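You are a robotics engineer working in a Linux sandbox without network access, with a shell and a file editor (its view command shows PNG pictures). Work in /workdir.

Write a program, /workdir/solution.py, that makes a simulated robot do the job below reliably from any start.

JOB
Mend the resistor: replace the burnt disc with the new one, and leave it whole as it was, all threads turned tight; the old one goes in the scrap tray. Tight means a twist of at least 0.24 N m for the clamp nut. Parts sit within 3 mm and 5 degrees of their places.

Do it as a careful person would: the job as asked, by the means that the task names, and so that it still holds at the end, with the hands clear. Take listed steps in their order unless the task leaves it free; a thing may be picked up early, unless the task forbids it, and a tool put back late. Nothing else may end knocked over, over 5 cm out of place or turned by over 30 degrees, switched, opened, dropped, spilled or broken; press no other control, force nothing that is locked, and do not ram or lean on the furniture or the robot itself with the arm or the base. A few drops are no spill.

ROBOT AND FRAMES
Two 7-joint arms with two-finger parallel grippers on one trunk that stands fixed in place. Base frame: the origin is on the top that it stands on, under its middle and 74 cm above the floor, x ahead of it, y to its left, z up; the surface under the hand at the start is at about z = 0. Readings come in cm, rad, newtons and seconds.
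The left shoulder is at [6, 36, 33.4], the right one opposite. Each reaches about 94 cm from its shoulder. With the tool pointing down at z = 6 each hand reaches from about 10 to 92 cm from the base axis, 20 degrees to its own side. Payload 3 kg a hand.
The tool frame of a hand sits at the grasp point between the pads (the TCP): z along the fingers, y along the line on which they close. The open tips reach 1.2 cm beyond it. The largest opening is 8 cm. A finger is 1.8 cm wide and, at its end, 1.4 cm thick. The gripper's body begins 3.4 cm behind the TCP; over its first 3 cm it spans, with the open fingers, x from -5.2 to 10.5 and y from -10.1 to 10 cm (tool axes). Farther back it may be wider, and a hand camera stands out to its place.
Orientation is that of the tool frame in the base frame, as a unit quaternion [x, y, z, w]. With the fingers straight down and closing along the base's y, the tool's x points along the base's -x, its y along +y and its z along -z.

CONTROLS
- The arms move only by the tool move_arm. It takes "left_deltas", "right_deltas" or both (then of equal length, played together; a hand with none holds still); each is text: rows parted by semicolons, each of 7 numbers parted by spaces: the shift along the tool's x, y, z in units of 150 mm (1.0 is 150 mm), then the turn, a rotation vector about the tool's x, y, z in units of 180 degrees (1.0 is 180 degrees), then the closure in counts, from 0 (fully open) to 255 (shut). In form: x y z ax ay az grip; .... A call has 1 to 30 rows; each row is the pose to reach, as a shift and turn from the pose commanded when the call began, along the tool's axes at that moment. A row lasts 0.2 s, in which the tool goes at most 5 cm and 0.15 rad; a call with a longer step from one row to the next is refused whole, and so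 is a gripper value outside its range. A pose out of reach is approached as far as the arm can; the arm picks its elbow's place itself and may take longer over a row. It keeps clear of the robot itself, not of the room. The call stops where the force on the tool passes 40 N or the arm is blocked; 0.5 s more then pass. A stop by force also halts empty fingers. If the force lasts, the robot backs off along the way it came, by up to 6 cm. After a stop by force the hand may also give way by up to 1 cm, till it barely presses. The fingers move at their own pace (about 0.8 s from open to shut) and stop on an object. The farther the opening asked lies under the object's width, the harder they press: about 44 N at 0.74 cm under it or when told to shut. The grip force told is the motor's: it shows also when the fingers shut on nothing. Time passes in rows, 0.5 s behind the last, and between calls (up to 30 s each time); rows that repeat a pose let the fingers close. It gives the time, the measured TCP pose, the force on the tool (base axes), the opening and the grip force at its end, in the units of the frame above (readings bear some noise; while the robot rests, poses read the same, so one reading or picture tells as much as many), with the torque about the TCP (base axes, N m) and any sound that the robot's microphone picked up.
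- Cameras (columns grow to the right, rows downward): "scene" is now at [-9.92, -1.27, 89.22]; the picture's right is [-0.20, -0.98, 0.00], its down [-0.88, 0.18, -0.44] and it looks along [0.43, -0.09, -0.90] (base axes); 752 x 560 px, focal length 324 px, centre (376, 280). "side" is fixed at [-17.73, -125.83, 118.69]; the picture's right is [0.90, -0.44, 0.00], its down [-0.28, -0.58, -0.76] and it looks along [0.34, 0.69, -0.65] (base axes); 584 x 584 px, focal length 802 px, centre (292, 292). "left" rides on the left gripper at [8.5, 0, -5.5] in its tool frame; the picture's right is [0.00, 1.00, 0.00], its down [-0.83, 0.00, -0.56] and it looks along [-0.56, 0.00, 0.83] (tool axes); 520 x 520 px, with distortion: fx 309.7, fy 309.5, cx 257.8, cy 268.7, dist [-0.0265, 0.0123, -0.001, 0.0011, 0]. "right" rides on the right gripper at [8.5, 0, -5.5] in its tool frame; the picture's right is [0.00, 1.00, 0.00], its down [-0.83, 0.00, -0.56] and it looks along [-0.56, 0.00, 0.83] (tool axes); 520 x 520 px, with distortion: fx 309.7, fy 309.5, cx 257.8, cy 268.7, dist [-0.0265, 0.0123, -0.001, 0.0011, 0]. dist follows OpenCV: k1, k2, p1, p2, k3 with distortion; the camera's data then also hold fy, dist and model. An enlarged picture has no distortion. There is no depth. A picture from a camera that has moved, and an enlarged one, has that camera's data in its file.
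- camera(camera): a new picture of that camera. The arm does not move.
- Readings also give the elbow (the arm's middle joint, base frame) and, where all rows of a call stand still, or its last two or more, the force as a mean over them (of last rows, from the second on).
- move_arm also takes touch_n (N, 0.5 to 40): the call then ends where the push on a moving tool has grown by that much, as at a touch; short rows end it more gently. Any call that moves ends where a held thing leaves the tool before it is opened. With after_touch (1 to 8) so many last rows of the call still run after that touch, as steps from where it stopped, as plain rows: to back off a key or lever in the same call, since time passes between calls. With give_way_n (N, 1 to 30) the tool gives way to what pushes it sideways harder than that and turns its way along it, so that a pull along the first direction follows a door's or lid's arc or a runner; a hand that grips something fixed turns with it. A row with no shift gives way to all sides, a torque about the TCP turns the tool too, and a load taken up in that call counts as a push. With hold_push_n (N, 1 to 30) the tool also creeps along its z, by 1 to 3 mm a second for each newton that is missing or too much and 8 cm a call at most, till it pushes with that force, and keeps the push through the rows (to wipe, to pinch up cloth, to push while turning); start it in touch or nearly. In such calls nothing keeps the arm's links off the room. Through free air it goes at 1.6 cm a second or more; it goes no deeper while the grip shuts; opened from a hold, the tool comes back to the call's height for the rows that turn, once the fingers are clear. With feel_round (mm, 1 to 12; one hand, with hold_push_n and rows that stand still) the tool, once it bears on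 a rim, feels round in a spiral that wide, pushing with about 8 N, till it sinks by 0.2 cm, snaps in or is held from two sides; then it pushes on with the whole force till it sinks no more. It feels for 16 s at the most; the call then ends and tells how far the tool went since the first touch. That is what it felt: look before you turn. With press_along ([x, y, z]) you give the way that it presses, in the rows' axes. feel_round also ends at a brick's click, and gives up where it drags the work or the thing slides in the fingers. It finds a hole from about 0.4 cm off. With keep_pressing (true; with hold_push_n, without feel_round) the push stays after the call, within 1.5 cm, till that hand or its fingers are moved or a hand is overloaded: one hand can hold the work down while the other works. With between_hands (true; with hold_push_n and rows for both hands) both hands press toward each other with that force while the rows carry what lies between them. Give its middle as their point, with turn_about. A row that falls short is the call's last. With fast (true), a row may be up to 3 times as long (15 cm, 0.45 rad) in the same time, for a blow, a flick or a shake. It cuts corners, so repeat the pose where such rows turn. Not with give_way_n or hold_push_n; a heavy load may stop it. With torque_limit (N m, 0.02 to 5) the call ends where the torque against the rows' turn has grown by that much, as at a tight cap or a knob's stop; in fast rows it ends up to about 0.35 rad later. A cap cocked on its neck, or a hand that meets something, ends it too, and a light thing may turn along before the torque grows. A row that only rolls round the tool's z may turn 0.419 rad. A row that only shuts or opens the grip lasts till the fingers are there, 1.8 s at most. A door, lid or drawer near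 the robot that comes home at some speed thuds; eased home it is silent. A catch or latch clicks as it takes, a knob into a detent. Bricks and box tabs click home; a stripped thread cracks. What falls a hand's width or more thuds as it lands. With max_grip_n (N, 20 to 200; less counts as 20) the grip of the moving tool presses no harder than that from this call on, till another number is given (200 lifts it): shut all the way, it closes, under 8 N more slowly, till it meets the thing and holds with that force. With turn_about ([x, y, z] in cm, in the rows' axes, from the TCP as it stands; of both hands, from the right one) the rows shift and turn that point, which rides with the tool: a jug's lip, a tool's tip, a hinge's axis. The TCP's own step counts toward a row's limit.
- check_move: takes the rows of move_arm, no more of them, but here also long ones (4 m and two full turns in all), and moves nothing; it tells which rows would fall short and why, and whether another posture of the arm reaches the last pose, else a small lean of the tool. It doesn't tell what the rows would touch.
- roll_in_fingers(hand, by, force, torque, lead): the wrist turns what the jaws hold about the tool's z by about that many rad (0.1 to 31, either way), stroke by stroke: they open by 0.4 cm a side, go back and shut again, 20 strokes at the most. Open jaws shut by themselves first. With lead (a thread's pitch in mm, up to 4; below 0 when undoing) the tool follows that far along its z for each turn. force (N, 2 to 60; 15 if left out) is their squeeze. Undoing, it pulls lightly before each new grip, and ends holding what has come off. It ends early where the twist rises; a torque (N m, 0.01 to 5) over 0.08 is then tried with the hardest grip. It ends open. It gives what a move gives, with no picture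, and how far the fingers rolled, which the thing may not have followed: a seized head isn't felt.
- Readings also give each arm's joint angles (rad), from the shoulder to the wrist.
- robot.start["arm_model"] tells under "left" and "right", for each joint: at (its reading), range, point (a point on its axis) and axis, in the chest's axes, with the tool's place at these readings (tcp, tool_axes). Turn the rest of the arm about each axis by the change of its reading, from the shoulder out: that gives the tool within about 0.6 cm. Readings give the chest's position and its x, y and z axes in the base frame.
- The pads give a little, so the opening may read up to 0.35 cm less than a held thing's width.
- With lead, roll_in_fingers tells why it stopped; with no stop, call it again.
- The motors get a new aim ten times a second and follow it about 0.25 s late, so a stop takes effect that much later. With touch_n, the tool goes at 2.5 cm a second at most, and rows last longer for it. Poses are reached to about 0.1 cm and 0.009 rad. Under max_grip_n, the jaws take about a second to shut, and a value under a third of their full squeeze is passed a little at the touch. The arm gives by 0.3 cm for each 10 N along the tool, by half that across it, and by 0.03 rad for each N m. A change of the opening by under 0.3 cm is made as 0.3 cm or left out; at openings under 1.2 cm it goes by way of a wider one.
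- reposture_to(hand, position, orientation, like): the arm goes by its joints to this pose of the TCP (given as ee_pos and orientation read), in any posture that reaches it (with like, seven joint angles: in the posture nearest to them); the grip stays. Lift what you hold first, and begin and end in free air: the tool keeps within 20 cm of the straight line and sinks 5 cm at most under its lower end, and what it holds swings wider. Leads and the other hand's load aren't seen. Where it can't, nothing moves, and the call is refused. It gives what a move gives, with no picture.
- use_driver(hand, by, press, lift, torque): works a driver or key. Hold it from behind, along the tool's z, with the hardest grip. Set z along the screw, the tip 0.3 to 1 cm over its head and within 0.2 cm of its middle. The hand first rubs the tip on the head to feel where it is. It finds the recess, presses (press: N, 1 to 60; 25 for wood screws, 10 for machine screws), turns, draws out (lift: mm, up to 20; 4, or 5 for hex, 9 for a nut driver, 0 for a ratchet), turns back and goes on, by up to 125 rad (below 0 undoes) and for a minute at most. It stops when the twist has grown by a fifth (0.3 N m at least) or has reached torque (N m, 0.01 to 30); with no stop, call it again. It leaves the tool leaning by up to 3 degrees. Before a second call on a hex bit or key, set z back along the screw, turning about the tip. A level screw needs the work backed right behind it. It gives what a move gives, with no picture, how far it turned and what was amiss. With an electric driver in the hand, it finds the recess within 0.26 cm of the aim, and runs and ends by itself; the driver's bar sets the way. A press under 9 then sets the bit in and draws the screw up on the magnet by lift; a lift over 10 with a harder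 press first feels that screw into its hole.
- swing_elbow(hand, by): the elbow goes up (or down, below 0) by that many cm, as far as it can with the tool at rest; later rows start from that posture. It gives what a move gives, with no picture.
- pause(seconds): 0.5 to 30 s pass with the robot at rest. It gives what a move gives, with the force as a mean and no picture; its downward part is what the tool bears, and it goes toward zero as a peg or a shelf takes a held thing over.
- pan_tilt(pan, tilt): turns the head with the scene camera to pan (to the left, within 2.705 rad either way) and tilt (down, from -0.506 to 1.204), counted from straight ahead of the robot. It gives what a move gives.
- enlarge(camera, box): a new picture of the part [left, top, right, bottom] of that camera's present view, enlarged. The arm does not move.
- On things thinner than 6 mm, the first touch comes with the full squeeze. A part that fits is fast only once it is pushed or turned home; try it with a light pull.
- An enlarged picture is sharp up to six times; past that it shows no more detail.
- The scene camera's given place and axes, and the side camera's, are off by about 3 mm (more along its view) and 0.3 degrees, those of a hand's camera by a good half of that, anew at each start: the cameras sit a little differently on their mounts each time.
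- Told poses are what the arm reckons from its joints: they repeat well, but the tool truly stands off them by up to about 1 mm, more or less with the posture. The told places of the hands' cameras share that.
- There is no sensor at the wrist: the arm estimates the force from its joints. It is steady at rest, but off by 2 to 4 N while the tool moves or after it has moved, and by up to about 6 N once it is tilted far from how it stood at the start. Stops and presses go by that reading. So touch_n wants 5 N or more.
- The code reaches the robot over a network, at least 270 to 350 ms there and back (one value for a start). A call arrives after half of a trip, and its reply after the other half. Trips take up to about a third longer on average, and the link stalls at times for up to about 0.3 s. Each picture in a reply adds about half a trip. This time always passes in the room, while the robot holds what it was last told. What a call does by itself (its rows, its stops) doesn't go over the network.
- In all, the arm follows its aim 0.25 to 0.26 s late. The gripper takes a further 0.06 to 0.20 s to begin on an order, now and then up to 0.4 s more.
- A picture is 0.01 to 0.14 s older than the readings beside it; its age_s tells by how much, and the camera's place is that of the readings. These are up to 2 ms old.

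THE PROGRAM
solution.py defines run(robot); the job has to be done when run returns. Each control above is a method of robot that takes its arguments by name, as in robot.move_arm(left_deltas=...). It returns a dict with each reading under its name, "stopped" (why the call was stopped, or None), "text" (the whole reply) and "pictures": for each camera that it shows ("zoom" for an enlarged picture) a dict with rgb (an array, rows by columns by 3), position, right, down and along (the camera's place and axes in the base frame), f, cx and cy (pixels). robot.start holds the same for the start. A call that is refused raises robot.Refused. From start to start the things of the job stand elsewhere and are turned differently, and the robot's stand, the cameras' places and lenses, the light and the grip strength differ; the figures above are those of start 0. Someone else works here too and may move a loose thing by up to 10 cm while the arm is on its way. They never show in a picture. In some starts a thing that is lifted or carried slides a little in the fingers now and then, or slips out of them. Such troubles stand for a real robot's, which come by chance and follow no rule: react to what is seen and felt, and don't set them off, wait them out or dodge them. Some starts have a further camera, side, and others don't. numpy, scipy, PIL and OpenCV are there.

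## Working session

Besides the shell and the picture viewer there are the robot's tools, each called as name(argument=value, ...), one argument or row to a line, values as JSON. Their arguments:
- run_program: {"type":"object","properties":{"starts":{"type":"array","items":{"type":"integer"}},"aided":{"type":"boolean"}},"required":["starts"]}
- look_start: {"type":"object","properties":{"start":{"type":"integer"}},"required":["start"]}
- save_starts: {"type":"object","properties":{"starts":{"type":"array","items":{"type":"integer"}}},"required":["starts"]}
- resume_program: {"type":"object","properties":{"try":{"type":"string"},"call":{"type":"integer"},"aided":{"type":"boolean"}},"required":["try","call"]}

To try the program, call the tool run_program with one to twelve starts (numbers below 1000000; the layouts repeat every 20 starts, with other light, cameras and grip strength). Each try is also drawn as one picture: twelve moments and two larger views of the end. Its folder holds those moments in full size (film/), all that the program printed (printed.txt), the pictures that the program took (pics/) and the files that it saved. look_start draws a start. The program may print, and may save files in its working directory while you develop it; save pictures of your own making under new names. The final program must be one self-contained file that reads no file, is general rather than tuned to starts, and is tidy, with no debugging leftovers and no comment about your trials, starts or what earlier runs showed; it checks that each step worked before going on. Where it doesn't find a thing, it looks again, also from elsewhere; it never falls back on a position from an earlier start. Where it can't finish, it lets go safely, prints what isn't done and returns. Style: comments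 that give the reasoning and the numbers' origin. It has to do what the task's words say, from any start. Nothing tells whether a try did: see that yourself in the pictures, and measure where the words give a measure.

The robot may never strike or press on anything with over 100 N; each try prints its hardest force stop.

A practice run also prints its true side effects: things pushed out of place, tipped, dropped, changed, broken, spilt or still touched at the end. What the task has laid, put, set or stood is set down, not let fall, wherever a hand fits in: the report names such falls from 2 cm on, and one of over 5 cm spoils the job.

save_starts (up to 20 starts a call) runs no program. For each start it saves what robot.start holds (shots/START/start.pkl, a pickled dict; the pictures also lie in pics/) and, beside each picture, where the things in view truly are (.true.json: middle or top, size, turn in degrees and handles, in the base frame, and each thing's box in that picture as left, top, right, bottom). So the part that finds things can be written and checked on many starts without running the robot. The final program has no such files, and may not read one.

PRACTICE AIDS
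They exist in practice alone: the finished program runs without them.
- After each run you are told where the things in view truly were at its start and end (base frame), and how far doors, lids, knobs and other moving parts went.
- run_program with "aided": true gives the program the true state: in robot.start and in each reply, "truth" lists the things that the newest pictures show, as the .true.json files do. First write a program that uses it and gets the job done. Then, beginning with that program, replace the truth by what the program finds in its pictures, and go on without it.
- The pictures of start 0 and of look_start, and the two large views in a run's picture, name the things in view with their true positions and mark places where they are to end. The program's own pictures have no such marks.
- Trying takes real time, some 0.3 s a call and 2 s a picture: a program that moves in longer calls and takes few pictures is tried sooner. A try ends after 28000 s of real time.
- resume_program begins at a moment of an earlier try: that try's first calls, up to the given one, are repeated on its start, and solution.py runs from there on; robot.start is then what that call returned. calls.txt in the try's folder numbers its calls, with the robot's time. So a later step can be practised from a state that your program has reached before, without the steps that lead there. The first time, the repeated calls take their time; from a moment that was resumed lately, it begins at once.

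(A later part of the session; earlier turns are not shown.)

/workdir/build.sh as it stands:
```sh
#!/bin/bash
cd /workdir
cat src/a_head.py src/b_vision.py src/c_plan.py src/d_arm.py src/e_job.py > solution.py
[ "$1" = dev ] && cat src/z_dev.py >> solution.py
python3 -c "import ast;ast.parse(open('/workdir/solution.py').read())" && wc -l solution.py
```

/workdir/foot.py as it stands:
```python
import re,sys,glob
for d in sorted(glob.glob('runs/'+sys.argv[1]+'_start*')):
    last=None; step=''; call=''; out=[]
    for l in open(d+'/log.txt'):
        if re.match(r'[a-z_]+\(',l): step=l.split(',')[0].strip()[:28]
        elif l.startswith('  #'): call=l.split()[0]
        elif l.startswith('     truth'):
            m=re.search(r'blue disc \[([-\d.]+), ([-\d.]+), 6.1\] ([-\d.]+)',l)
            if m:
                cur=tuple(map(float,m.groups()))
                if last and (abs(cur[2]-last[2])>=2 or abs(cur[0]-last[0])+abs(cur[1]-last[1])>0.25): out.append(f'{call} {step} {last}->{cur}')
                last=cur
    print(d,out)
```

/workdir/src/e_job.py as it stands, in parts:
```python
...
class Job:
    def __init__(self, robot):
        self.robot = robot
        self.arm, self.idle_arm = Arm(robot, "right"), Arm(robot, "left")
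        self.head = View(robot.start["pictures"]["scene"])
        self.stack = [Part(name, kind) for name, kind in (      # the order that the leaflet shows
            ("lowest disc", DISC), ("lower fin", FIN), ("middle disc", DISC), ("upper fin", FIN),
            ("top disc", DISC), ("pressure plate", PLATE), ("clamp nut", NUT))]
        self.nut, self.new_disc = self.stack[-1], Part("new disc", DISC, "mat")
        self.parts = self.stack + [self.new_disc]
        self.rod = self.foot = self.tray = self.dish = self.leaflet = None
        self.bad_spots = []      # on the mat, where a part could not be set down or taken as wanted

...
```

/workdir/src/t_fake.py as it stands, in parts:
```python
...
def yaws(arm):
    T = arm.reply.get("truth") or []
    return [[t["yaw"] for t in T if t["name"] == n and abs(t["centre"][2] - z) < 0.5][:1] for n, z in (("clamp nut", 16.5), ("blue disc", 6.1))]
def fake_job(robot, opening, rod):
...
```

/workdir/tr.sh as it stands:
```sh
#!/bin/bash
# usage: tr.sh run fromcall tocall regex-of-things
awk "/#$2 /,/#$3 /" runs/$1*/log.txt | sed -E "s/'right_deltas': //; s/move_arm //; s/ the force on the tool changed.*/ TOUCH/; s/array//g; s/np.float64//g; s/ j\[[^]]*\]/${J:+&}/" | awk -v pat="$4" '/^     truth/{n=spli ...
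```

```bash
cd /workdir; W=200 ./tr.sh 036_start49 165 200 "new disc|fin" | cut -c1-260 | head -90;  W=200 ./tr.sh 036_start49 236 307 "clamp nut|6.1]" | sed -E "s/blue disc //; s/clamp nut/nut/" | grep -v "refine" | cut -c1-170
```

```text
  #165 292.6 {'1 rows'} p[25.95, -0.52, 19.14] F[-0.8, -0.9, -1.9] Tz 0.06 w5.17  
        T; cooling fin [26.0, -0.5, 7.9] -90.0 t0; new disc [26.0, -0.5, 9.7] -20.0 t0; cooling fin [26.0, -0.5, 18.2] -90.0 t0
slide_on(Pose(point=([25.94, -0.53, 12.5 ]), yaw=(134.67018839336794), lean=(36.852468067218375)))
  #166 296.1 {'2 rows', 'touch_n': 8.0} p[25.9, -0.49, 12.49] F[-0.1, -1.1, -0.5] Tz -0.08 w5.17  
        T; cooling fin [26.0, -0.5, 7.9] -90.0 t0; new disc [26.0, -0.5, 9.7] -20.0 t0; cooling fin [26.0, -0.5, 11.5] -90.0 t1
  #167 297.4 {'4 rows', 'touch_n': 6.0} p[25.91, -0.5, 12.49] F[0.0, -1.5, -1.2] Tz -0.12 w5.17 stopped in row 2 (right hand): TOUCH
   slide_on -> True
  #168 298.6 {'1 rows'} p[25.91, -0.5, 12.49] F[-0.1, -1.2, -2.0] Tz -0.12 w6.86  
        T; cooling fin [26.0, -0.5, 7.9] -90.0 t0; new disc [26.0, -0.5, 9.7] -20.0 t0; cooling fin [26.0, -0.5, 11.5] -90.0 t0
check_top()
  #169 300.0 {'3 rows'} p[25.9, -0.47, 22.52] F[-0.2, -2.5, -3.1] Tz -0.05 w6.86  
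measure_rod()
  #170 enlarge {'camera': 'right', 'box': [182, 261, 332, 411]} 
     fits [([25.903, -0.473, -0.003], (0.95)), ([25.903, -0.473, -0.003], (0.95))]
     refine [25.951, -0.5, -0.0] [0.0, 0.0, 1.0] 0.85
   rod [25.951, -0.5, 0.0]
#170 t=300
bring(top disc, rod)
pick_up(top disc, 0.0)
  #171 check_move {'21 rows'} every row is in reach
  #172 304.5 {'12 rows'} p[44.21, 26.55, 9.25] F[-1.5, 0.4, 0.3] Tz -0.01 w5.77  
locate(top disc)
  #173 enlarge {'camera': 'right', 'box': [171, 169, 352, 350]} 
     fits [([44.086, 26.459, 0.127], (1.0)), ([44.029, 26.516, -0.037], (0.99))]
   -> mat [44.09 26.46  0.  ]
close_on(top disc, Pose(point=([44.09, 26.46,  2.15]), yaw=(134.6640656689578), lean=0.0))
  #174 306.1 {'1 rows'} p[44.1, 26.4, 9.22] F[-1.5, 1.0, 0.0] Tz 0.02 w5.77  
  #175 309.8 {'2 rows', 'touch_n': 6.0} p[43.99, 26.52, 2.11] F[-0.7, 0.5, -0.5] Tz -0.01 w5.77  
  #176 311.4 {'1 rows'} p[44.01, 26.49, 2.11] F[-0.6, 0.6, -0.3] Tz 0.01 w4.22  
mount(top disc)
pose_at_rod(top disc, 12.2)
  #177 check_move {'21 rows'} every row is in reach
   pose_at_rod -> Pose(point=([25.95, -0.5 , 14.35]), yaw=(134.6640656689578), lean=0.0)
  #178 313.5 {'14 rows'} p[44.06, 26.48, 19.04] F[-0.8, 0.5, -1.7] Tz -0.04 w0.0 stopped in row 5 (right hand): the held thing left the tool; the commanded pose is now the measured one 
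PRINT Setback: the part slipped out of the fingers.
free_the_hand()
  #179 315.1 {'1 rows'} p[44.06, 26.48, 19.04] F[-0.9, 0.5, -1.5] Tz -0.03 w6.86  
survey()
go_home()
  #180 check_move {'11 rows'} every row is in reach
  #181 320.4 {'21 rows'} p[36.08, -54.03, 43.96] F[-0.5, 0.7, -1.1] Tz -0.1 w6.86  
  #182 321.7 reposture_to {'hand': 'right', 'position': [36.0, -54.0, 44.0], 'like': [0.054, -0.298, 0.08, 2.365, 0.026, 1.075, 0.117], 'orientation': [0.0, 1.0, 0.0, 6.123233995736766e-17]} p[36.01, 
  #183 enlarge {'camera': 'scene', 'box': [147, 130, 534, 418]} 
    Solid(centre=([26.5, -0.7,  0. ]), yaw=(1.0), size=(10.0, 13.0, 1.0), radius=0.0, hollow=False) Solid(centre=([ 28.7, -28.7,   0. ]), yaw=(-92.0), size=(12.0, 13.0, 3.0), radius=0.0, hollow=True) 
#183 t=322
bring(top disc, rod)
search(top disc)
go_home()
  #184 check_move {'11 rows'} every row is in reach
  #185 325.0 {'3 rows'} p[36.01, -54.0, 43.99] F[-0.6, 0.2, 0.2] Tz -0.08 w6.86  
  #186 326.0 reposture_to {'hand': 'right', 'position': [36.0, -54.0, 44.0], 'like': [0.054, -0.298, 0.08, 2.365, 0.026, 1.075, 0.117], 'orientation': [0.0, 1.0, 0.0, 6.123233995736766e-17]} p[36.01, 
  #187 enlarge {'camera': 'scene', 'box': [194, 219, 322, 314]} 
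     fits [([43.336, 25.83, 0.626], (0.77)), ([43.45, 25.887, 0.442], (0.77))]
   -> mat [43.34 25.83  0.63]
pick_up(top disc, 0.0)
  #188 check_move {'21 rows'} every row is in reach
  #189 332.7 {'23 rows'} p[43.42, 25.74, 9.6] F[1.1, 0.1, 0.2] Tz -0.03 w5.77  
locate(top disc)
  #190 enlarge {'camera': 'right', 'box': [171, 164, 349, 343]} 
     fits [([43.552, 26.055, 0.127], (0.99)), ([43.557, 26.056, 0.119], (0.99))]
   -> mat [43.55 26.06  0.  ]
close_on(top disc, Pose(point=([43.55, 26.06,  2.15]), yaw=(-0.3359343310421963), lean=0.0))
  #191 334.2 {'1 rows'} p[43.56, 26.07, 9.65] F[1.1, -1.1, 0.5] Tz -0.04 w5.77  
  #192 338.0 {'2 rows', 'touch_n': 6.0} p[43.6, 26.07, 2.15] F[-0.2, 0.2, -0.5] Tz 0.2 w5.77  
  #193 339.8 {'1 rows'} p[43.6, 26.08, 2.16] F[-0.3, 0.2, -0.5] Tz 0.22 w4.34  
mount(top disc)
pose_at_rod(top disc, 12.2)
  #194 check_move {'21 rows'} every row is in reach
   pose_at_rod -> Pose(point=([25.95, -0.5 , 14.35]), yaw=(-0.3359343310421963), lean=0.0)
  #195 343.6 {'13 rows'} p[28.03, -0.41, 22.58] F[0.1, 1.4, -0.8] Tz -0.04 w4.34  
measure_rod()
  #196 enlarge {'camera': 'right', 'box': [169, 109, 345, 285]} 
     fits [([25.916, -0.483, -0.013], (0.9)), ([25.916, -0.483, -0.013], (0.9))]
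     refine [25.91, -0.517, -0.0] [0.0, 0.0, 1.0] 0.89
   rod [25.91, -0.517, 0.0]
measure_grip(top disc)
  #197 enlarge {'camera': 'right', 'box': [152, 268, 365, 481]} 
     fits [([27.964, -0.391, 20.453], (0.98)), ([27.964, -0.391, 20.453], (0.98))]
     refine [27.935, -0.389, 20.467] [0.006, -0.0, 1.0] 0.99
   measure_grip -> (([0.07, 0.03, 2.13]), (-0.0004583699030101098))
  #198 345.7 {'1 rows'} p[25.95, -0.62, 21.69] F[0.2, -0.8, -0.4] Tz -0.03 w4.34  
  #199 346.7 {'1 rows'} p[25.91, -0.46, 19.71] F[-0.2, -1.2, 0.6] Tz -0.09 w4.34  
slide_on(Pose(point=([25.98, -0.54, 14.33]), yaw=(-0.3359343310421963), lean=(-0.0004583699030101098)))
  #200 350.0 {'2 rows', 'touch_n': 8.0} p[26.06, -0.53, 14.36] F[-1.7, -0.2, 2.1] Tz -0.03 w4.33 stopped in row 2 (right hand): TOUCH
  #236 410.3 {'1 rows'} p[26.11, -0.3, 17.91] F[0.4, 0.5, 0.4] Tz -0.09 w4.69  
        T; [26.0, -0.5, 6.1] -90.0 t0; nut [26.0, -0.5, 17.2] 117.0 t0
tighten()
stroke(288.0, False)
  #237 412.9 {'8 rows'} p[26.08, -0.24, 17.89] F[-0.2, -0.8, -0.5] Tz 0.01 w4.19  
measure_rod()
  #238 enlarge {'camera': 'right', 'box': [105, 211, 414, 520]} 
     fits [([25.957, -0.481, 0.002], (0.91)), ([25.957, -0.481, 0.002], (0.91))]
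   rod [25.957, -0.481, 0.0]
  #239 414.5 {'1 rows'} p[26.04, -0.34, 17.91] F[-0.8, -0.8, 0.6] Tz 0.02 w4.19  
  #240 416.2 {'1 rows'} p[26.06, -0.34, 17.92] F[-0.1, -0.7, 0.8] Tz 0.01 w3.32  
  #241 419.8 {'14 rows', 'torque_limit': 0.5} p[25.9, -0.39, 17.83] F[-3.2, -2.1, -0.8] Tz -0.08 w3.32  
        T; [26.0, -0.5, 6.1] -90.0 t0; nut [26.1, -0.5, 17.1] -171.0 t0
  #242 421.0 {'1 rows'} p[26.01, -0.38, 17.94] F[-0.9, 0.0, -1.4] Tz -0.04 w4.22  
        T; [26.0, -0.5, 6.1] -90.0 t0; nut [26.0, -0.5, 17.1] -171.0 t0
   stroke -> -0.04
stroke(288.0, False)
  #243 424.6 {'14 rows'} p[26.03, -0.35, 17.92] F[-1.6, -0.6, -0.9] Tz -0.02 w4.22  
measure_rod()
  #244 enlarge {'camera': 'right', 'box': [105, 213, 412, 520]} 
     fits [([25.98, -0.519, 0.004], (0.92)), ([25.98, -0.519, 0.004], (0.92))]
   rod [25.98, -0.519, 0.0]
  #245 426.2 {'1 rows'} p[26.01, -0.53, 17.84] F[0.4, -1.6, -0.3] Tz -0.03 w4.22  
  #246 428.1 {'1 rows'} p[25.98, -0.51, 17.87] F[-0.6, -1.6, -0.9] Tz -0.02 w3.32  
  #247 432.5 {'14 rows', 'torque_limit': 0.5} p[25.99, -0.51, 17.78] F[0.4, 0.6, -2.7] Tz 0.05 w3.32  
        T; [26.0, -0.5, 6.1] -90.0 t0; nut [26.0, -0.5, 17.0] -98.0 t0
  #248 434.4 {'1 rows'} p[25.99, -0.51, 17.86] F[-0.1, -0.5, 0.0] Tz 0.05 w4.22  
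   stroke -> 0.0
stroke(288.0, False)
  #249 438.0 {'14 rows'} p[25.98, -0.52, 17.86] F[1.0, -0.7, 0.7] Tz -0.12 w4.22  
measure_rod()
  #250 enlarge {'camera': 'right', 'box': [104, 211, 413, 520]} 
     fits [([25.975, -0.514, 0.009], (0.91)), ([25.975, -0.514, 0.009], (0.91))]
   rod [25.975, -0.514, 0.0]
  #251 439.6 {'1 rows'} p[25.99, -0.55, 17.74] F[-0.6, -1.1, -1.2] Tz -0.12 w4.22  
  #252 440.9 {'1 rows'} p[25.98, -0.55, 17.72] F[-0.4, -1.6, -0.8] Tz -0.1 w3.32  
  #253 444.5 {'14 rows', 'torque_limit': 0.5} p[25.97, -0.53, 17.64] F[2.3, -0.5, -0.6] Tz -0.12 w3.32  
        T; [26.0, -0.5, 6.1] -90.0 t0; nut [26.0, -0.5, 16.9] -27.0 t0
  #254 446.2 {'1 rows'} p[26.0, -0.55, 17.73] F[-0.6, -0.3, -0.5] Tz -0.11 w4.22  
        T; [26.0, -0.5, 6.1] -90.0 t0; nut [26.0, -0.5, 16.9] -26.0 t0
   stroke -> -0.009999999999999995
stroke(288.0, False)
  #255 449.8 {'14 rows'} p[25.94, -0.49, 17.77] F[-0.2, 0.2, 0.1] Tz 0.02 w4.22  
measure_rod()
  #256 enlarge {'camera': 'right', 'box': [106, 212, 414, 520]} 
     fits [([25.97, -0.512, 0.004], (0.91)), ([25.97, -0.512, 0.004], (0.91))]
   rod [25.97, -0.512, 0.0]
  #257 451.4 {'1 rows'} p[25.95, -0.53, 17.66] F[0.6, 0.2, -0.4] Tz 0.02 w4.22  
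  #258 453.1 {'1 rows'} p[25.99, -0.53, 17.67] F[0.4, 0.4, -0.4] Tz 0.01 w3.32  
  #259 457.4 {'14 rows', 'torque_limit': 0.5} p[25.98, -0.53, 17.58] F[1.1, 0.5, -2.4] Tz -0.11 w3.32  
        T; [26.0, -0.5, 6.1] -90.0 t0; nut [26.0, -0.5, 16.8] 46.0 t0
  #260 459.9 {'1 rows'} p[25.98, -0.53, 17.67] F[-0.5, -0.3, 1.5] Tz -0.06 w4.22  
   stroke -> -0.05
stroke(288.0, False)
  #261 463.5 {'14 rows'} p[25.96, -0.51, 17.7] F[0.2, -0.3, -3.0] Tz -0.02 w4.22  
measure_rod()
  #262 enlarge {'camera': 'right', 'box': [105, 212, 413, 520]} 
     fits [([25.967, -0.5, 0.01], (0.92)), ([25.967, -0.5, 0.01], (0.92))]
   rod [25.967, -0.5, 0.0]
  #263 465.1 {'1 rows'} p[25.93, -0.51, 17.53] F[-0.1, -1.9, -0.4] Tz -0.02 w4.22  
  #264 466.5 {'1 rows'} p[25.98, -0.51, 17.55] F[2.1, -1.7, -0.2] Tz -0.02 w3.32  
  #265 470.1 {'14 rows', 'torque_limit': 0.5} p[25.95, -0.54, 17.45] F[-1.1, -4.1, -0.3] Tz -0.16 w3.32  
        T; [26.0, -0.5, 6.1] -90.0 t0; nut [26.0, -0.5, 16.7] 118.0 t0
  #266 471.3 {'1 rows'} p[25.97, -0.42, 17.58] F[0.6, 0.0, -1.2] Tz -0.17 w4.22  
   stroke -> 0.010000000000000009
stroke(288.0, False)
  #267 474.9 {'14 rows'} p[25.94, -0.47, 17.56] F[0.8, 0.5, -0.9] Tz 0.11 w4.22  
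measure_rod()
  #268 enlarge {'camera': 'right', 'box': [106, 212, 414, 520]} 
     fits [([25.931, -0.518, 0.007], (0.91)), ([25.931, -0.518, 0.007], (0.91))]
   rod [25.931, -0.518, 0.0]
  #269 476.5 {'1 rows'} p[25.94, -0.49, 17.42] F[-0.2, -0.4, -0.5] Tz 0.17 w4.22  
  #270 478.2 {'1 rows'} p[25.98, -0.49, 17.43] F[0.1, -0.7, -0.6] Tz 0.16 w3.32  
  #271 481.8 {'14 rows', 'torque_limit': 0.5} p[25.88, -0.49, 17.34] F[-0.8, 0.1, -2.2] Tz -0.09 w3.32  
        T; [26.0, -0.5, 6.1] -90.0 t0; nut [26.0, -0.5, 16.6] -170.0 t0
  #272 483.5 {'1 rows'} p[25.92, -0.51, 17.44] F[0.3, -0.3, -1.4] Tz -0.05 w4.22  
   stroke -> -0.039999999999999994
stroke(158.69855952669457, False)
  #273 487.1 {'14 rows'} p[25.92, -0.51, 17.44] F[0.2, -0.5, 0.5] Tz 0.01 w4.22  
measure_rod()
  #274 enlarge {'camera': 'right', 'box': [105, 211, 414, 520]} 
     fits [([25.913, -0.526, 0.008], (0.9)), ([25.913, -0.526, 0.008], (0.9))]
   rod [25.913, -0.526, 0.0]
  #275 488.7 {'1 rows'} p[25.92, -0.53, 17.32] F[0.5, -0.7, 1.2] Tz -0.01 w4.22  
  #276 490.1 {'1 rows'} p[25.94, -0.53, 17.34] F[1.5, 0.0, 0.5] Tz -0.01 w3.31  
        T; [26.0, -0.5, 6.1] -90.0 t0; nut [26.0, -0.5, 16.6] -169.0 t0
  #277 492.5 {'8 rows', 'torque_limit': 0.5} p[25.92, -0.58, 17.28] F[1.8, -2.7, -0.6] Tz -0.13 w3.31  
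        T; [26.0, -0.5, 6.1] -90.0 t0; nut [26.0, -0.5, 16.6] 32.0 t0
  #278 493.7 {'1 rows'} p[25.96, -0.47, 17.39] F[0.5, -0.7, -1.9] Tz -0.17 w4.21  
   stroke -> 0.04000000000000001
stroke(140.0, True)
  #279 496.2 {'8 rows'} p[25.93, -0.49, 17.34] F[-0.1, -0.2, -0.7] Tz -0.02 w4.21  
measure_rod()
  #280 enlarge {'camera': 'right', 'box': [104, 210, 414, 520]} 
     fits [([25.919, -0.571, 0.012], (0.92)), ([25.919, -0.571, 0.012], (0.92))]
   rod [25.919, -0.571, 0.0]
  #281 497.8 {'1 rows'} p[25.88, -0.55, 17.32] F[-1.6, 0.6, -1.2] Tz 0.03 w4.21  
  #282 499.5 {'1 rows'} p[25.93, -0.57, 17.32] F[1.8, -0.2, -1.2] Tz 0.03 w3.24  
  #283 500.5 {'1 rows'} p[25.93, -0.57, 17.32] F[-1.6, -3.5, 9.5] Tz 0.03 w3.24  
  #284 507.7 {'26 rows', 'torque_limit': 0.35} p[25.94, -0.54, 17.27] F[1.3, -4.8, 8.6] Tz 0.25 w3.23  
        T; [26.0, -0.5, 6.1] -90.0 t0; nut [26.0, -0.5, 16.5] -108.0 t0
  #285 508.7 {'1 rows'} p[25.94, -0.54, 17.27] F[2.4, -2.4, 0.0] Tz 0.29 w3.23  
  #286 509.9 {'1 rows'} p[25.94, -0.54, 17.27] F[0.7, -0.9, -0.7] Tz -0.04 w4.22  
   stroke -> 0.29
comes_tight()
stroke(12.0)
  #287 511.1 {'2 rows'} p[25.93, -0.54, 17.27] F[0.6, -1.0, -0.7] Tz -0.03 w4.22  
measure_rod()
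  #288 enlarge {'camera': 'right', 'box': [104, 208, 415, 520]} 
     fits [([25.921, -0.56, 0.006], (0.91)), ([25.921, -0.56, 0.006], (0.91))]
   rod [25.921, -0.56, 0.0]
  #289 512.7 {'1 rows'} p[25.93, -0.54, 17.27] F[0.6, -1.0, -0.7] Tz -0.04 w4.22  
  #290 514.4 {'1 rows'} p[25.94, -0.55, 17.27] F[-0.1, -2.0, 0.5] Tz 0.07 w3.24  
  #291 515.4 {'1 rows'} p[25.95, -0.55, 17.26] F[-1.9, -4.9, 10.1] Tz 0.1 w3.24  
  #292 517.0 {'4 rows'} p[25.94, -0.55, 17.26] F[-0.3, -6.4, 10.4] Tz 0.38 w3.24  
        T; [26.0, -0.5, 6.1] -90.0 t0; nut [26.0, -0.5, 16.5] -120.0 t0
  #293 518.0 {'1 rows'} p[25.94, -0.55, 17.26] F[1.8, -2.9, 0.1] Tz 0.13 w3.24  
  #294 519.2 {'1 rows'} p[25.93, -0.54, 17.26] F[0.5, -0.7, -0.3] Tz -0.04 w4.24  
   stroke -> 0.42
stroke(12.0)
  #295 520.4 {'2 rows'} p[25.93, -0.54, 17.25] F[0.5, -0.7, -0.2] Tz -0.04 w4.24  
measure_rod()
  #296 enlarge {'camera': 'right', 'box': [103, 208, 415, 520]} 
     fits [([25.914, -0.565, 0.012], (0.9)), ([25.914, -0.565, 0.012], (0.9))]
   rod [25.914, -0.565, 0.0]
  #297 522.1 {'1 rows'} p[25.95, -0.56, 17.25] F[0.3, -0.1, -0.8] Tz -0.06 w4.24  
  #298 523.9 {'1 rows'} p[25.94, -0.55, 17.24] F[0.1, 0.5, -0.7] Tz -0.01 w3.24  
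  #299 524.9 {'1 rows'} p[25.94, -0.55, 17.24] F[-1.0, -3.5, 8.6] Tz -0.09 w3.24  
  #300 526.5 {'4 rows'} p[25.94, -0.54, 17.23] F[-0.9, -3.6, 8.4] Tz 0.43 w3.24  
        T; [26.0, -0.5, 6.1] -90.0 t0; nut [26.0, -0.5, 16.5] -131.0 t0
  #301 527.5 {'1 rows'} p[25.95, -0.54, 17.23] F[0.6, -1.8, 2.0] Tz 0.46 w3.24  
        T; [26.0, -0.5, 6.1] -90.0 t0; nut [26.0, -0.5, 16.5] -132.0 t0
  #302 528.7 {'1 rows'} p[25.96, -0.54, 17.22] F[0.5, -0.5, -0.6] Tz 0.06 w4.24  
   stroke -> 0.37
   comes_tight -> True
  #303 529.9 {'2 rows'} p[25.93, -0.63, 22.47] F[0.6, 0.7, 0.1] Tz 0.02 w4.24  
shows_on_rod(Kind(radius=1.66, height=1.9, drums=((1.0, 0.0, 0.5), (1.66, 0.5, 1.9)), rings=((1.66, 0.5), (1.66, 1.9), (0.41, 1.9)), colour='dark', hold=1.65), 15.6)
  #304 enlarge {'camera': 'right', 'box': [156, 170, 362, 377]} 
     fits [([25.949, -0.661, 15.732], (0.98)), ([25.96, -0.579, 15.608], (0.97))]
   shows_on_rod -> True
go_home()
  #305 check_move {'11 rows'} every row is in reach
  #306 534.5 {'15 rows'} p[36.28, -53.85, 44.21] F[0.1, 0.2, -1.4] Tz -0.1 w4.24  
  #307 536.0 reposture_to {'hand': 'right', 'position': [36.0, -54.0, 44.0], 'like': [0.054, -0.298, 0.08, 2.365, 0.026, 1.075, 0.117], 'orientation': [0.0, 1.0, 0.0, 6.1
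```

```bash
cd /workdir; ./build.sh dev
```

```text
1434 solution.py
```

run_program(
  starts=[33,53,55,40,44,39,47,50,42,48,52,59],
  aided=true,
)

```text
start 33: the program ran to its end; ended at 582 s after 363 calls; force stops 0; side effects: none; picture: runs/037_start33/film.png
truly, at the start (base frame, cm): blue disc middle [26.0, 4.5, 6.1], turned -90.0 degrees; cooling fin middle [26.0, 4.5, 7.9], turned -90.0 degrees; new disc middle [34.8, 36.5, 1.5], turned -1.0 degrees; cooling fin middle [26.0, 4.5, 11.5], turned -90.0 degrees; blue disc middle [26.0, 4.5, 13.3], turned -90.0 degrees; brass pressure plate middle [26.0, 4.5, 15.0], turned -90.0 degrees; clamp nut middle [26.0, 4.5, 16.5], turned -90.0 degrees; burnt disc middle [26.0, 4.5, 9.7], turned -90.0 degrees; pulse scrap top [28.0, -24.5, 0.4], turned -90.0 degrees; leaflet middle [52.6, -1.1, 13.3], turned -97.0 degrees; spares dish middle [34.8, 36.5, 0.8], turned -91.0 degrees
truly, at the end (base frame, cm): blue disc middle [26.2, 4.1, 6.1], turned -92.0 degrees; cooling fin middle [26.2, 4.1, 7.9], turned -92.0 degrees; new disc middle [26.2, 4.1, 9.7], turned -5.0 degrees; cooling fin middle [26.2, 4.1, 11.5], turned 74.0 degrees; blue disc middle [26.2, 4.1, 13.3], turned -92.0 degrees; brass pressure plate middle [26.2, 4.1, 15.0], turned -76.0 degrees; clamp nut middle [26.2, 4.1, 16.5], turned 10.0 degrees; burnt disc middle [28.0, -24.7, 1.5], turned 166.0 degrees; pulse scrap top [28.0, -24.5, 0.4], turned -90.0 degrees
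#363 t=582 The resistor is mended, and the burnt disc is in the scrap tray.
#363 t=582 end

start 53: the program ran to its end; ended at 602 s after 388 calls; force stops 0; side effects: none; picture: runs/037_start53/film.png
truly, at the start (base frame, cm): blue disc middle [26.0, 4.5, 6.1], turned -90.0 degrees; cooling fin middle [26.0, 4.5, 7.9], turned -90.0 degrees; new disc middle [34.8, 36.5, 1.5], turned -1.0 degrees; cooling fin middle [26.0, 4.5, 11.5], turned -90.0 degrees; blue disc middle [26.0, 4.5, 13.3], turned -90.0 degrees; brass pressure plate middle [26.0, 4.5, 15.0], turned -90.0 degrees; clamp nut middle [26.0, 4.5, 16.5], turned -90.0 degrees; burnt disc middle [26.0, 4.5, 9.7], turned -90.0 degrees; pulse scrap top [28.0, -24.5, 0.4], turned -90.0 degrees; leaflet middle [52.6, -1.1, 13.3], turned -97.0 degrees; spares dish middle [34.8, 36.5, 0.8], turned -91.0 degrees
truly, at the end (base frame, cm): blue disc middle [25.9, 3.6, 6.1], turned -102.0 degrees; cooling fin middle [25.9, 3.6, 7.9], turned -102.0 degrees; new disc middle [25.8, 3.7, 9.7], turned -29.0 degrees; cooling fin middle [25.9, 3.6, 11.5], turned 64.0 degrees; blue disc middle [25.9, 3.6, 13.3], turned -102.0 degrees; brass pressure plate middle [25.9, 3.6, 15.0], turned -87.0 degrees; clamp nut middle [25.9, 3.7, 16.5], turned -12.0 degrees; burnt disc middle [27.9, -23.1, 1.5], turned -149.0 degrees; pulse scrap top [28.0, -24.5, 0.4], turned -90.0 degrees
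#388 t=602 The resistor is mended, and the burnt disc is in the scrap tray.
#388 t=602 end

start 55: the program ran to its end; ended at 529 s after 317 calls; force stops 0; side effects: none; picture: runs/037_start55/film.png
truly, at the start (base frame, cm): blue disc middle [31.0, -0.5, 6.1], turned -90.0 degrees; cooling fin middle [31.0, -0.5, 7.9], turned -90.0 degrees; new disc middle [41.3, 26.5, 1.5], turned -1.0 degrees; cooling fin middle [31.0, -0.5, 11.5], turned -90.0 degrees; blue disc middle [31.0, -0.5, 13.3], turned -90.0 degrees; brass pressure plate middle [31.0, -0.5, 15.0], turned -90.0 degrees; clamp nut middle [31.0, -0.5, 16.5], turned -90.0 degrees; burnt disc middle [31.0, -0.5, 9.7], turned -90.0 degrees; pulse scrap top [33.0, -29.5, 0.4], turned -90.0 degrees; leaflet middle [61.9, -7.2, 13.3], turned -89.0 degrees; spares dish middle [41.3, 26.5, 0.8], turned -91.0 degrees; scrap tray middle [33.0, -29.5, 1.5], turned -90.0 degrees; resistor foot middle [31.0, -0.5, 8.5], turned -90.0 degrees
truly, at the end (base frame, cm): blue disc middle [31.2, -0.8, 6.1], turned -94.0 degrees; cooling fin middle [31.2, -0.8, 7.9], turned -94.0 degrees; new disc middle [31.2, -0.8, 9.7], turned -6.0 degrees; cooling fin middle [31.2, -0.8, 11.5], turned -124.0 degrees; blue disc middle [31.2, -0.8, 13.3], turned -93.0 degrees; brass pressure plate middle [31.2, -0.8, 15.0], turned -77.0 degrees; clamp nut middle [31.2, -0.8, 16.5], turned 20.0 degrees; burnt disc middle [33.2, -29.6, 1.5], turned -152.0 degrees; pulse scrap top [33.0, -29.5, 0.4], turned -90.0 degrees
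#317 t=529 The resistor is mended, and the burnt disc is in the scrap tray.
#317 t=529 end

start 40: the program ran to its end; ended at 506 s after 301 calls; force stops 0; side effects: none; picture: runs/037_start40/film.png
truly, at the start (base frame, cm): blue disc middle [31.0, -5.5, 6.1], turned -90.0 degrees; cooling fin middle [31.0, -5.5, 7.9], turned -90.0 degrees; new disc middle [33.5, 28.3, 1.5], turned 18.0 degrees; cooling fin middle [31.0, -5.5, 11.5], turned -90.0 degrees; blue disc middle [31.0, -5.5, 13.3], turned -90.0 degrees; brass pressure plate middle [31.0, -5.5, 15.0], turned -90.0 degrees; clamp nut middle [31.0, -5.5, 16.5], turned -90.0 degrees; burnt disc middle [31.0, -5.5, 9.7], turned -90.0 degrees; pulse scrap top [33.0, -34.5, 0.4], turned -90.0 degrees; leaflet middle [58.9, -15.3, 13.3], turned -86.0 degrees
truly, at the end (base frame, cm): blue disc middle [31.3, -6.3, 6.1], turned -94.0 degrees; cooling fin middle [31.3, -6.3, 7.9], turned -94.0 degrees; new disc middle [31.3, -6.3, 9.7], turned 9.0 degrees; cooling fin middle [31.3, -6.3, 11.5], turned -155.0 degrees; blue disc middle [31.3, -6.3, 13.3], turned -94.0 degrees; brass pressure plate middle [31.3, -6.3, 15.0], turned -98.0 degrees; clamp nut middle [31.3, -6.2, 16.5], turned 180.0 degrees; burnt disc middle [34.3, -34.2, 1.5], turned -145.0 degrees; pulse scrap top [33.0, -34.5, 0.4], turned -90.0 degrees
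#301 t=506 The resistor is mended, and the burnt disc is in the scrap tray.
#301 t=506 end

start 44: the program ran to its end; ended at 588 s after 326 calls; force stops 0; side effects: none; picture: runs/037_start44/film.png
truly, at the start (base frame, cm): blue disc middle [31.0, -0.5, 6.1], turned -90.0 degrees; cooling fin middle [31.0, -0.5, 7.9], turned -90.0 degrees; new disc middle [26.2, 24.8, 1.5], turned -33.0 degrees; cooling fin middle [31.0, -0.5, 11.5], turned -90.0 degrees; blue disc middle [31.0, -0.5, 13.3], turned -90.0 degrees; brass pressure plate middle [31.0, -0.5, 15.0], turned -90.0 degrees; clamp nut middle [31.0, -0.5, 16.5], turned -90.0 degrees; burnt disc middle [31.0, -0.5, 9.7], turned -90.0 degrees; pulse scrap top [33.0, -29.5, 0.4], turned -90.0 degrees; leaflet middle [55.8, 1.8, 13.3], turned -86.0 degrees; scrap tray middle [33.0, -29.5, 1.5], turned -90.0 degrees; resistor foot middle [31.0, -0.5, 8.5], turned -90.0 degrees
truly, at the end (base frame, cm): blue disc middle [31.0, -0.9, 6.1], turned -90.0 degrees; cooling fin middle [31.0, -0.9, 7.9], turned -90.0 degrees; new disc middle [31.1, -0.9, 9.7], turned -34.0 degrees; cooling fin middle [31.0, -0.9, 11.5], turned 30.0 degrees; blue disc middle [31.0, -0.9, 13.3], turned 120.0 degrees; brass pressure plate middle [31.0, -0.9, 15.0], turned -76.0 degrees; clamp nut middle [31.0, -0.9, 16.5], turned 152.0 degrees; burnt disc middle [33.1, -29.4, 1.5], turned -151.0 degrees; pulse scrap top [33.0, -29.5, 0.4], turned -90.0 degrees
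#326 t=588 The resistor is mended, and the burnt disc is in the scrap tray.
#326 t=588 end

start 39: the program ran to its end; ended at 540 s after 308 calls; force stops 0; side effects: none; picture: runs/037_start39/film.png
truly, at the start (base frame, cm): blue disc middle [21.0, 4.5, 6.1], turned -90.0 degrees; cooling fin middle [21.0, 4.5, 7.9], turned -90.0 degrees; new disc middle [23.0, 32.2, 1.5], turned -32.0 degrees; cooling fin middle [21.0, 4.5, 11.5], turned -90.0 degrees; blue disc middle [21.0, 4.5, 13.3], turned -90.0 degrees; brass pressure plate middle [21.0, 4.5, 15.0], turned -90.0 degrees; clamp nut middle [21.0, 4.5, 16.5], turned -90.0 degrees; burnt disc middle [21.0, 4.5, 9.7], turned -90.0 degrees; pulse scrap top [23.0, -24.5, 0.4], turned -90.0 degrees; leaflet middle [51.5, 6.4, 13.3], turned -90.0 degrees
truly, at the end (base frame, cm): blue disc middle [20.7, 4.1, 6.1], turned -93.0 degrees; cooling fin middle [20.7, 4.1, 7.9], turned -93.0 degrees; new disc middle [20.7, 4.2, 9.7], turned -36.0 degrees; cooling fin middle [20.7, 4.1, 11.5], turned -155.0 degrees; blue disc middle [20.7, 4.1, 13.3], turned -47.0 degrees; brass pressure plate middle [20.7, 4.1, 15.0], turned -88.0 degrees; clamp nut middle [20.8, 4.1, 16.5], turned 173.0 degrees; burnt disc middle [22.9, -24.3, 1.5], turned -60.0 degrees; pulse scrap top [23.0, -24.5, 0.4], turned -90.0 degrees
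#308 t=540 The resistor is mended, and the burnt disc is in the scrap tray.
#308 t=540 end

start 47: the program ran to its end; ended at 599 s after 329 calls; force stops 0; side effects: none; picture: runs/037_start47/film.png
truly, at the start (base frame, cm): blue disc middle [26.0, -0.5, 6.1], turned -90.0 degrees; cooling fin middle [26.0, -0.5, 7.9], turned -90.0 degrees; new disc middle [23.2, 16.5, 1.5], turned -25.0 degrees; cooling fin middle [26.0, -0.5, 11.5], turned -90.0 degrees; blue disc middle [26.0, -0.5, 13.3], turned -90.0 degrees; brass pressure plate middle [26.0, -0.5, 15.0], turned -90.0 degrees; clamp nut middle [26.0, -0.5, 16.5], turned -90.0 degrees; burnt disc middle [26.0, -0.5, 9.7], turned -90.0 degrees; pulse scrap top [28.0, -29.5, 0.4], turned -90.0 degrees; leaflet middle [51.6, -3.3, 13.3], turned -105.0 degrees
truly, at the end (base frame, cm): blue disc middle [25.7, -0.6, 6.1], turned -95.0 degrees; cooling fin middle [25.7, -0.6, 7.9], turned -95.0 degrees; new disc middle [25.7, -0.6, 9.7], turned -31.0 degrees; cooling fin middle [25.6, -0.6, 11.5], turned -95.0 degrees; blue disc middle [25.6, -0.6, 13.3], turned -125.0 degrees; brass pressure plate middle [25.6, -0.6, 15.0], turned -149.0 degrees; clamp nut middle [25.7, -0.6, 16.5], turned -105.0 degrees; burnt disc middle [27.7, -29.4, 1.5], turned -180.0 degrees; pulse scrap top [28.0, -29.5, 0.4], turned -90.0 degrees
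#191 t=351 Setback: the pressure plate is not where it was.
#329 t=599 The resistor is mended, and the burnt disc is in the scrap tray.
#329 t=599 end

start 50: the program ran to its end; ended at 610 s after 347 calls; force stops 0; side effects: none; picture: runs/037_start50/film.png
truly, at the start (base frame, cm): blue disc middle [31.0, -0.5, 6.1], turned -90.0 degrees; cooling fin middle [31.0, -0.5, 7.9], turned -90.0 degrees; new disc middle [22.3, 28.9, 1.5], turned -30.0 degrees; cooling fin middle [31.0, -0.5, 11.5], turned -90.0 degrees; blue disc middle [31.0, -0.5, 13.3], turned -90.0 degrees; brass pressure plate middle [31.0, -0.5, 15.0], turned -90.0 degrees; clamp nut middle [31.0, -0.5, 16.5], turned -90.0 degrees; burnt disc middle [31.0, -0.5, 9.7], turned -90.0 degrees; pulse scrap top [33.0, -29.5, 0.4], turned -90.0 degrees; leaflet middle [57.8, 4.7, 13.3], turned -83.0 degrees; resistor foot middle [31.0, -0.5, 8.5], turned -90.0 degrees
truly, at the end (base frame, cm): blue disc middle [31.0, -0.7, 6.1], turned -93.0 degrees; cooling fin middle [31.0, -0.7, 7.9], turned -93.0 degrees; new disc middle [31.0, -0.7, 9.7], turned -63.0 degrees; cooling fin middle [31.1, -0.7, 11.5], turned 27.0 degrees; blue disc middle [31.0, -0.7, 13.3], turned -91.0 degrees; brass pressure plate middle [31.0, -0.7, 15.0], turned -75.0 degrees; clamp nut middle [31.0, -0.7, 16.5], turned 121.0 degrees; burnt disc middle [33.1, -29.6, 1.5], turned -150.0 degrees; pulse scrap top [33.0, -29.5, 0.4], turned -90.0 degrees
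#93 t=173 Setback: the part slipped out of the fingers.
#192 t=344 Setback: the fingers did not get round the top disc.
#200 t=366 Setback: the top disc is not where it was.
#347 t=610 The resistor is mended, and the burnt disc is in the scrap tray.
#347 t=610 end

start 42: the program ran to its end; ended at 570 s after 295 calls; force stops 0; side effects: none; picture: runs/037_start42/film.png
truly, at the start (base frame, cm): blue disc middle [26.0, -5.5, 6.1], turned -90.0 degrees; cooling fin middle [26.0, -5.5, 7.9], turned -90.0 degrees; new disc middle [19.2, 22.8, 1.5], turned 30.0 degrees; cooling fin middle [26.0, -5.5, 11.5], turned -90.0 degrees; blue disc middle [26.0, -5.5, 13.3], turned -90.0 degrees; brass pressure plate middle [26.0, -5.5, 15.0], turned -90.0 degrees; clamp nut middle [26.0, -5.5, 16.5], turned -90.0 degrees; burnt disc middle [26.0, -5.5, 9.7], turned -90.0 degrees; pulse scrap top [28.0, -34.5, 0.4], turned -90.0 degrees; leaflet middle [52.5, -15.7, 13.3], turned -76.0 degrees
truly, at the end (base frame, cm): blue disc middle [25.9, -5.9, 6.1], turned -87.0 degrees; cooling fin middle [25.9, -5.9, 7.9], turned -87.0 degrees; new disc middle [25.9, -5.9, 9.7], turned -11.0 degrees; cooling fin middle [25.9, -5.8, 11.5], turned 97.0 degrees; blue disc middle [25.9, -5.9, 13.3], turned -87.0 degrees; brass pressure plate middle [25.9, -5.9, 15.0], turned 74.0 degrees; clamp nut middle [25.9, -5.8, 16.5], turned -129.0 degrees; burnt disc middle [27.9, -34.7, 1.5], turned -146.0 degrees; pulse scrap top [28.0, -34.5, 0.4], turned -90.0 degrees
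#295 t=570 The resistor is mended, and the burnt disc is in the scrap tray.
#295 t=570 end

start 48: the program ran to its end; ended at 546 s after 309 calls; force stops 0; side effects: none; picture: runs/037_start48/film.png
truly, at the start (base frame, cm): blue disc middle [26.0, 4.5, 6.1], turned -90.0 degrees; cooling fin middle [26.0, 4.5, 7.9], turned -90.0 degrees; new disc middle [25.9, 23.1, 1.5], turned 12.0 degrees; cooling fin middle [26.0, 4.5, 11.5], turned -90.0 degrees; blue disc middle [26.0, 4.5, 13.3], turned -90.0 degrees; brass pressure plate middle [26.0, 4.5, 15.0], turned -90.0 degrees; clamp nut middle [26.0, 4.5, 16.5], turned -90.0 degrees; burnt disc middle [26.0, 4.5, 9.7], turned -90.0 degrees; pulse scrap top [28.0, -24.5, 0.4], turned -90.0 degrees; leaflet middle [56.3, 3.8, 13.3], turned -93.0 degrees
truly, at the end (base frame, cm): blue disc middle [26.2, 4.3, 6.1], turned -94.0 degrees; cooling fin middle [26.2, 4.3, 7.9], turned -94.0 degrees; new disc middle [26.2, 4.2, 9.7], turned 8.0 degrees; cooling fin middle [26.2, 4.3, 11.5], turned 113.0 degrees; blue disc middle [26.2, 4.3, 13.3], turned -97.0 degrees; brass pressure plate middle [26.2, 4.3, 15.0], turned -124.0 degrees; clamp nut middle [26.2, 4.2, 16.5], turned 165.0 degrees; burnt disc middle [27.9, -24.6, 1.5], turned -29.0 degrees; pulse scrap top [28.0, -24.5, 0.4], turned -90.0 degrees
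#309 t=545 The resistor is mended, and the burnt disc is in the scrap tray.
#309 t=545 end

start 52: the program ran to its end; ended at 587 s after 344 calls; force stops 0; side effects: none; picture: runs/037_start52/film.png
truly, at the start (base frame, cm): blue disc middle [31.0, -5.5, 6.1], turned -90.0 degrees; cooling fin middle [31.0, -5.5, 7.9], turned -90.0 degrees; new disc middle [35.1, 17.8, 1.5], turned 14.0 degrees; cooling fin middle [31.0, -5.5, 11.5], turned -90.0 degrees; blue disc middle [31.0, -5.5, 13.3], turned -90.0 degrees; brass pressure plate middle [31.0, -5.5, 15.0], turned -90.0 degrees; clamp nut middle [31.0, -5.5, 16.5], turned -90.0 degrees; burnt disc middle [31.0, -5.5, 9.7], turned -90.0 degrees; pulse scrap top [33.0, -34.5, 0.4], turned -90.0 degrees; leaflet middle [59.5, -10.2, 13.3], turned -94.0 degrees
truly, at the end (base frame, cm): blue disc middle [31.1, -5.6, 6.1], turned -94.0 degrees; cooling fin middle [31.1, -5.6, 7.9], turned -94.0 degrees; new disc middle [31.1, -5.6, 9.7], turned 10.0 degrees; cooling fin middle [31.1, -5.6, 11.5], turned -94.0 degrees; blue disc middle [31.0, -5.6, 13.3], turned -95.0 degrees; brass pressure plate middle [31.1, -5.6, 15.0], turned -102.0 degrees; clamp nut middle [31.1, -5.6, 16.5], turned -169.0 degrees; burnt disc middle [32.9, -34.7, 1.5], turned -166.0 degrees; pulse scrap top [33.0, -34.5, 0.4], turned -90.0 degrees
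#191 t=336 Setback: the fingers did not get round the pressure plate.
#199 t=353 Setback: the pressure plate is not where it was.
#344 t=586 The resistor is mended, and the burnt disc is in the scrap tray.
#344 t=586 end

start 59: the program ran to its end; ended at 596 s after 331 calls; force stops 0; side effects: none; picture: runs/037_start59/film.png
truly, at the start (base frame, cm): blue disc middle [21.0, 4.5, 6.1], turned -90.0 degrees; cooling fin middle [21.0, 4.5, 7.9], turned -90.0 degrees; new disc middle [23.0, 32.2, 1.5], turned -32.0 degrees; cooling fin middle [21.0, 4.5, 11.5], turned -90.0 degrees; blue disc middle [21.0, 4.5, 13.3], turned -90.0 degrees; brass pressure plate middle [21.0, 4.5, 15.0], turned -90.0 degrees; clamp nut middle [21.0, 4.5, 16.5], turned -90.0 degrees; burnt disc middle [21.0, 4.5, 9.7], turned -90.0 degrees; pulse scrap top [23.0, -24.5, 0.4], turned -90.0 degrees; leaflet middle [51.5, 6.4, 13.3], turned -90.0 degrees
truly, at the end (base frame, cm): blue disc middle [21.5, 3.6, 6.1], turned -98.0 degrees; cooling fin middle [21.5, 3.6, 7.9], turned -98.0 degrees; new disc middle [21.5, 3.6, 9.7], turned -40.0 degrees; cooling fin middle [21.4, 3.7, 11.5], turned -117.0 degrees; blue disc middle [21.4, 3.7, 13.3], turned -65.0 degrees; brass pressure plate middle [21.5, 3.6, 15.0], turned -175.0 degrees; clamp nut middle [21.5, 3.7, 16.5], turned 161.0 degrees; burnt disc middle [22.9, -24.7, 1.5], turned -74.0 degrees; pulse scrap top [23.0, -24.5, 0.4], turned -90.0 degrees
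#181 t=335 Setback: the part slipped out of the fingers.
#331 t=596 The resistor is mended, and the burnt disc is in the scrap tray.
#331 t=596 end
```

```bash
cd /workdir; python3 foot.py 037
```

```text
runs/037_start33 ['#303 measure_rod() (26.0, 4.4, -90.0)->(26.1, 4.3, -92.0)']
runs/037_start39 ['#238 measure_rod() (20.8, 4.3, -90.0)->(20.8, 4.1, -92.0)']
runs/037_start40 ['#36 measure_rod() (31.0, -5.6, -89.0)->(31.0, -5.8, -86.0)', '#241 measure_rod() (30.9, -5.9, -85.0)->(31.0, -5.9, -87.0)', '#265 measure_rod() (31.3, -6.0, -89.0)->(31.2, -6.2, -93.0)']
runs/037_start42 ['#31 measure_rod() (26.0, -5.5, -90.0)->(26.0, -5.6, -88.0)']
runs/037_start44 ['#221 holds_fast() (30.9, -0.5, -89.0)->(30.8, -0.7, -88.0)']
runs/037_start47 ['#273 measure_rod() (25.9, -0.6, -92.0)->(25.7, -0.6, -94.0)']
runs/037_start48 ['#245 measure_rod() (26.1, 4.4, -91.0)->(26.1, 4.3, -93.0)']
runs/037_start50 []
runs/037_start52 []
runs/037_start53 ['#306 measure_rod() (25.9, 4.5, -89.0)->(25.9, 4.2, -94.0)', '#319 measure_rod() (25.8, 4.0, -93.0)->(25.7, 3.7, -98.0)']
runs/037_start55 ['#227 measure_rod() (31.0, -0.5, -90.0)->(31.0, -0.7, -92.0)']
runs/037_start59 ['#26 measure_rod() (21.0, 4.5, -90.0)->(21.1, 4.4, -88.0)', '#248 measure_rod() (21.1, 4.3, -88.0)->(21.2, 4.1, -92.0)', '#254 measure_rod() (21.2, 4.1, -92.0)->(21.3, 4.0, -94.0)', '#260 measure_rod() (21.3, 4.0, -94.0)->(21.3, 3.8, -96.0)']
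```

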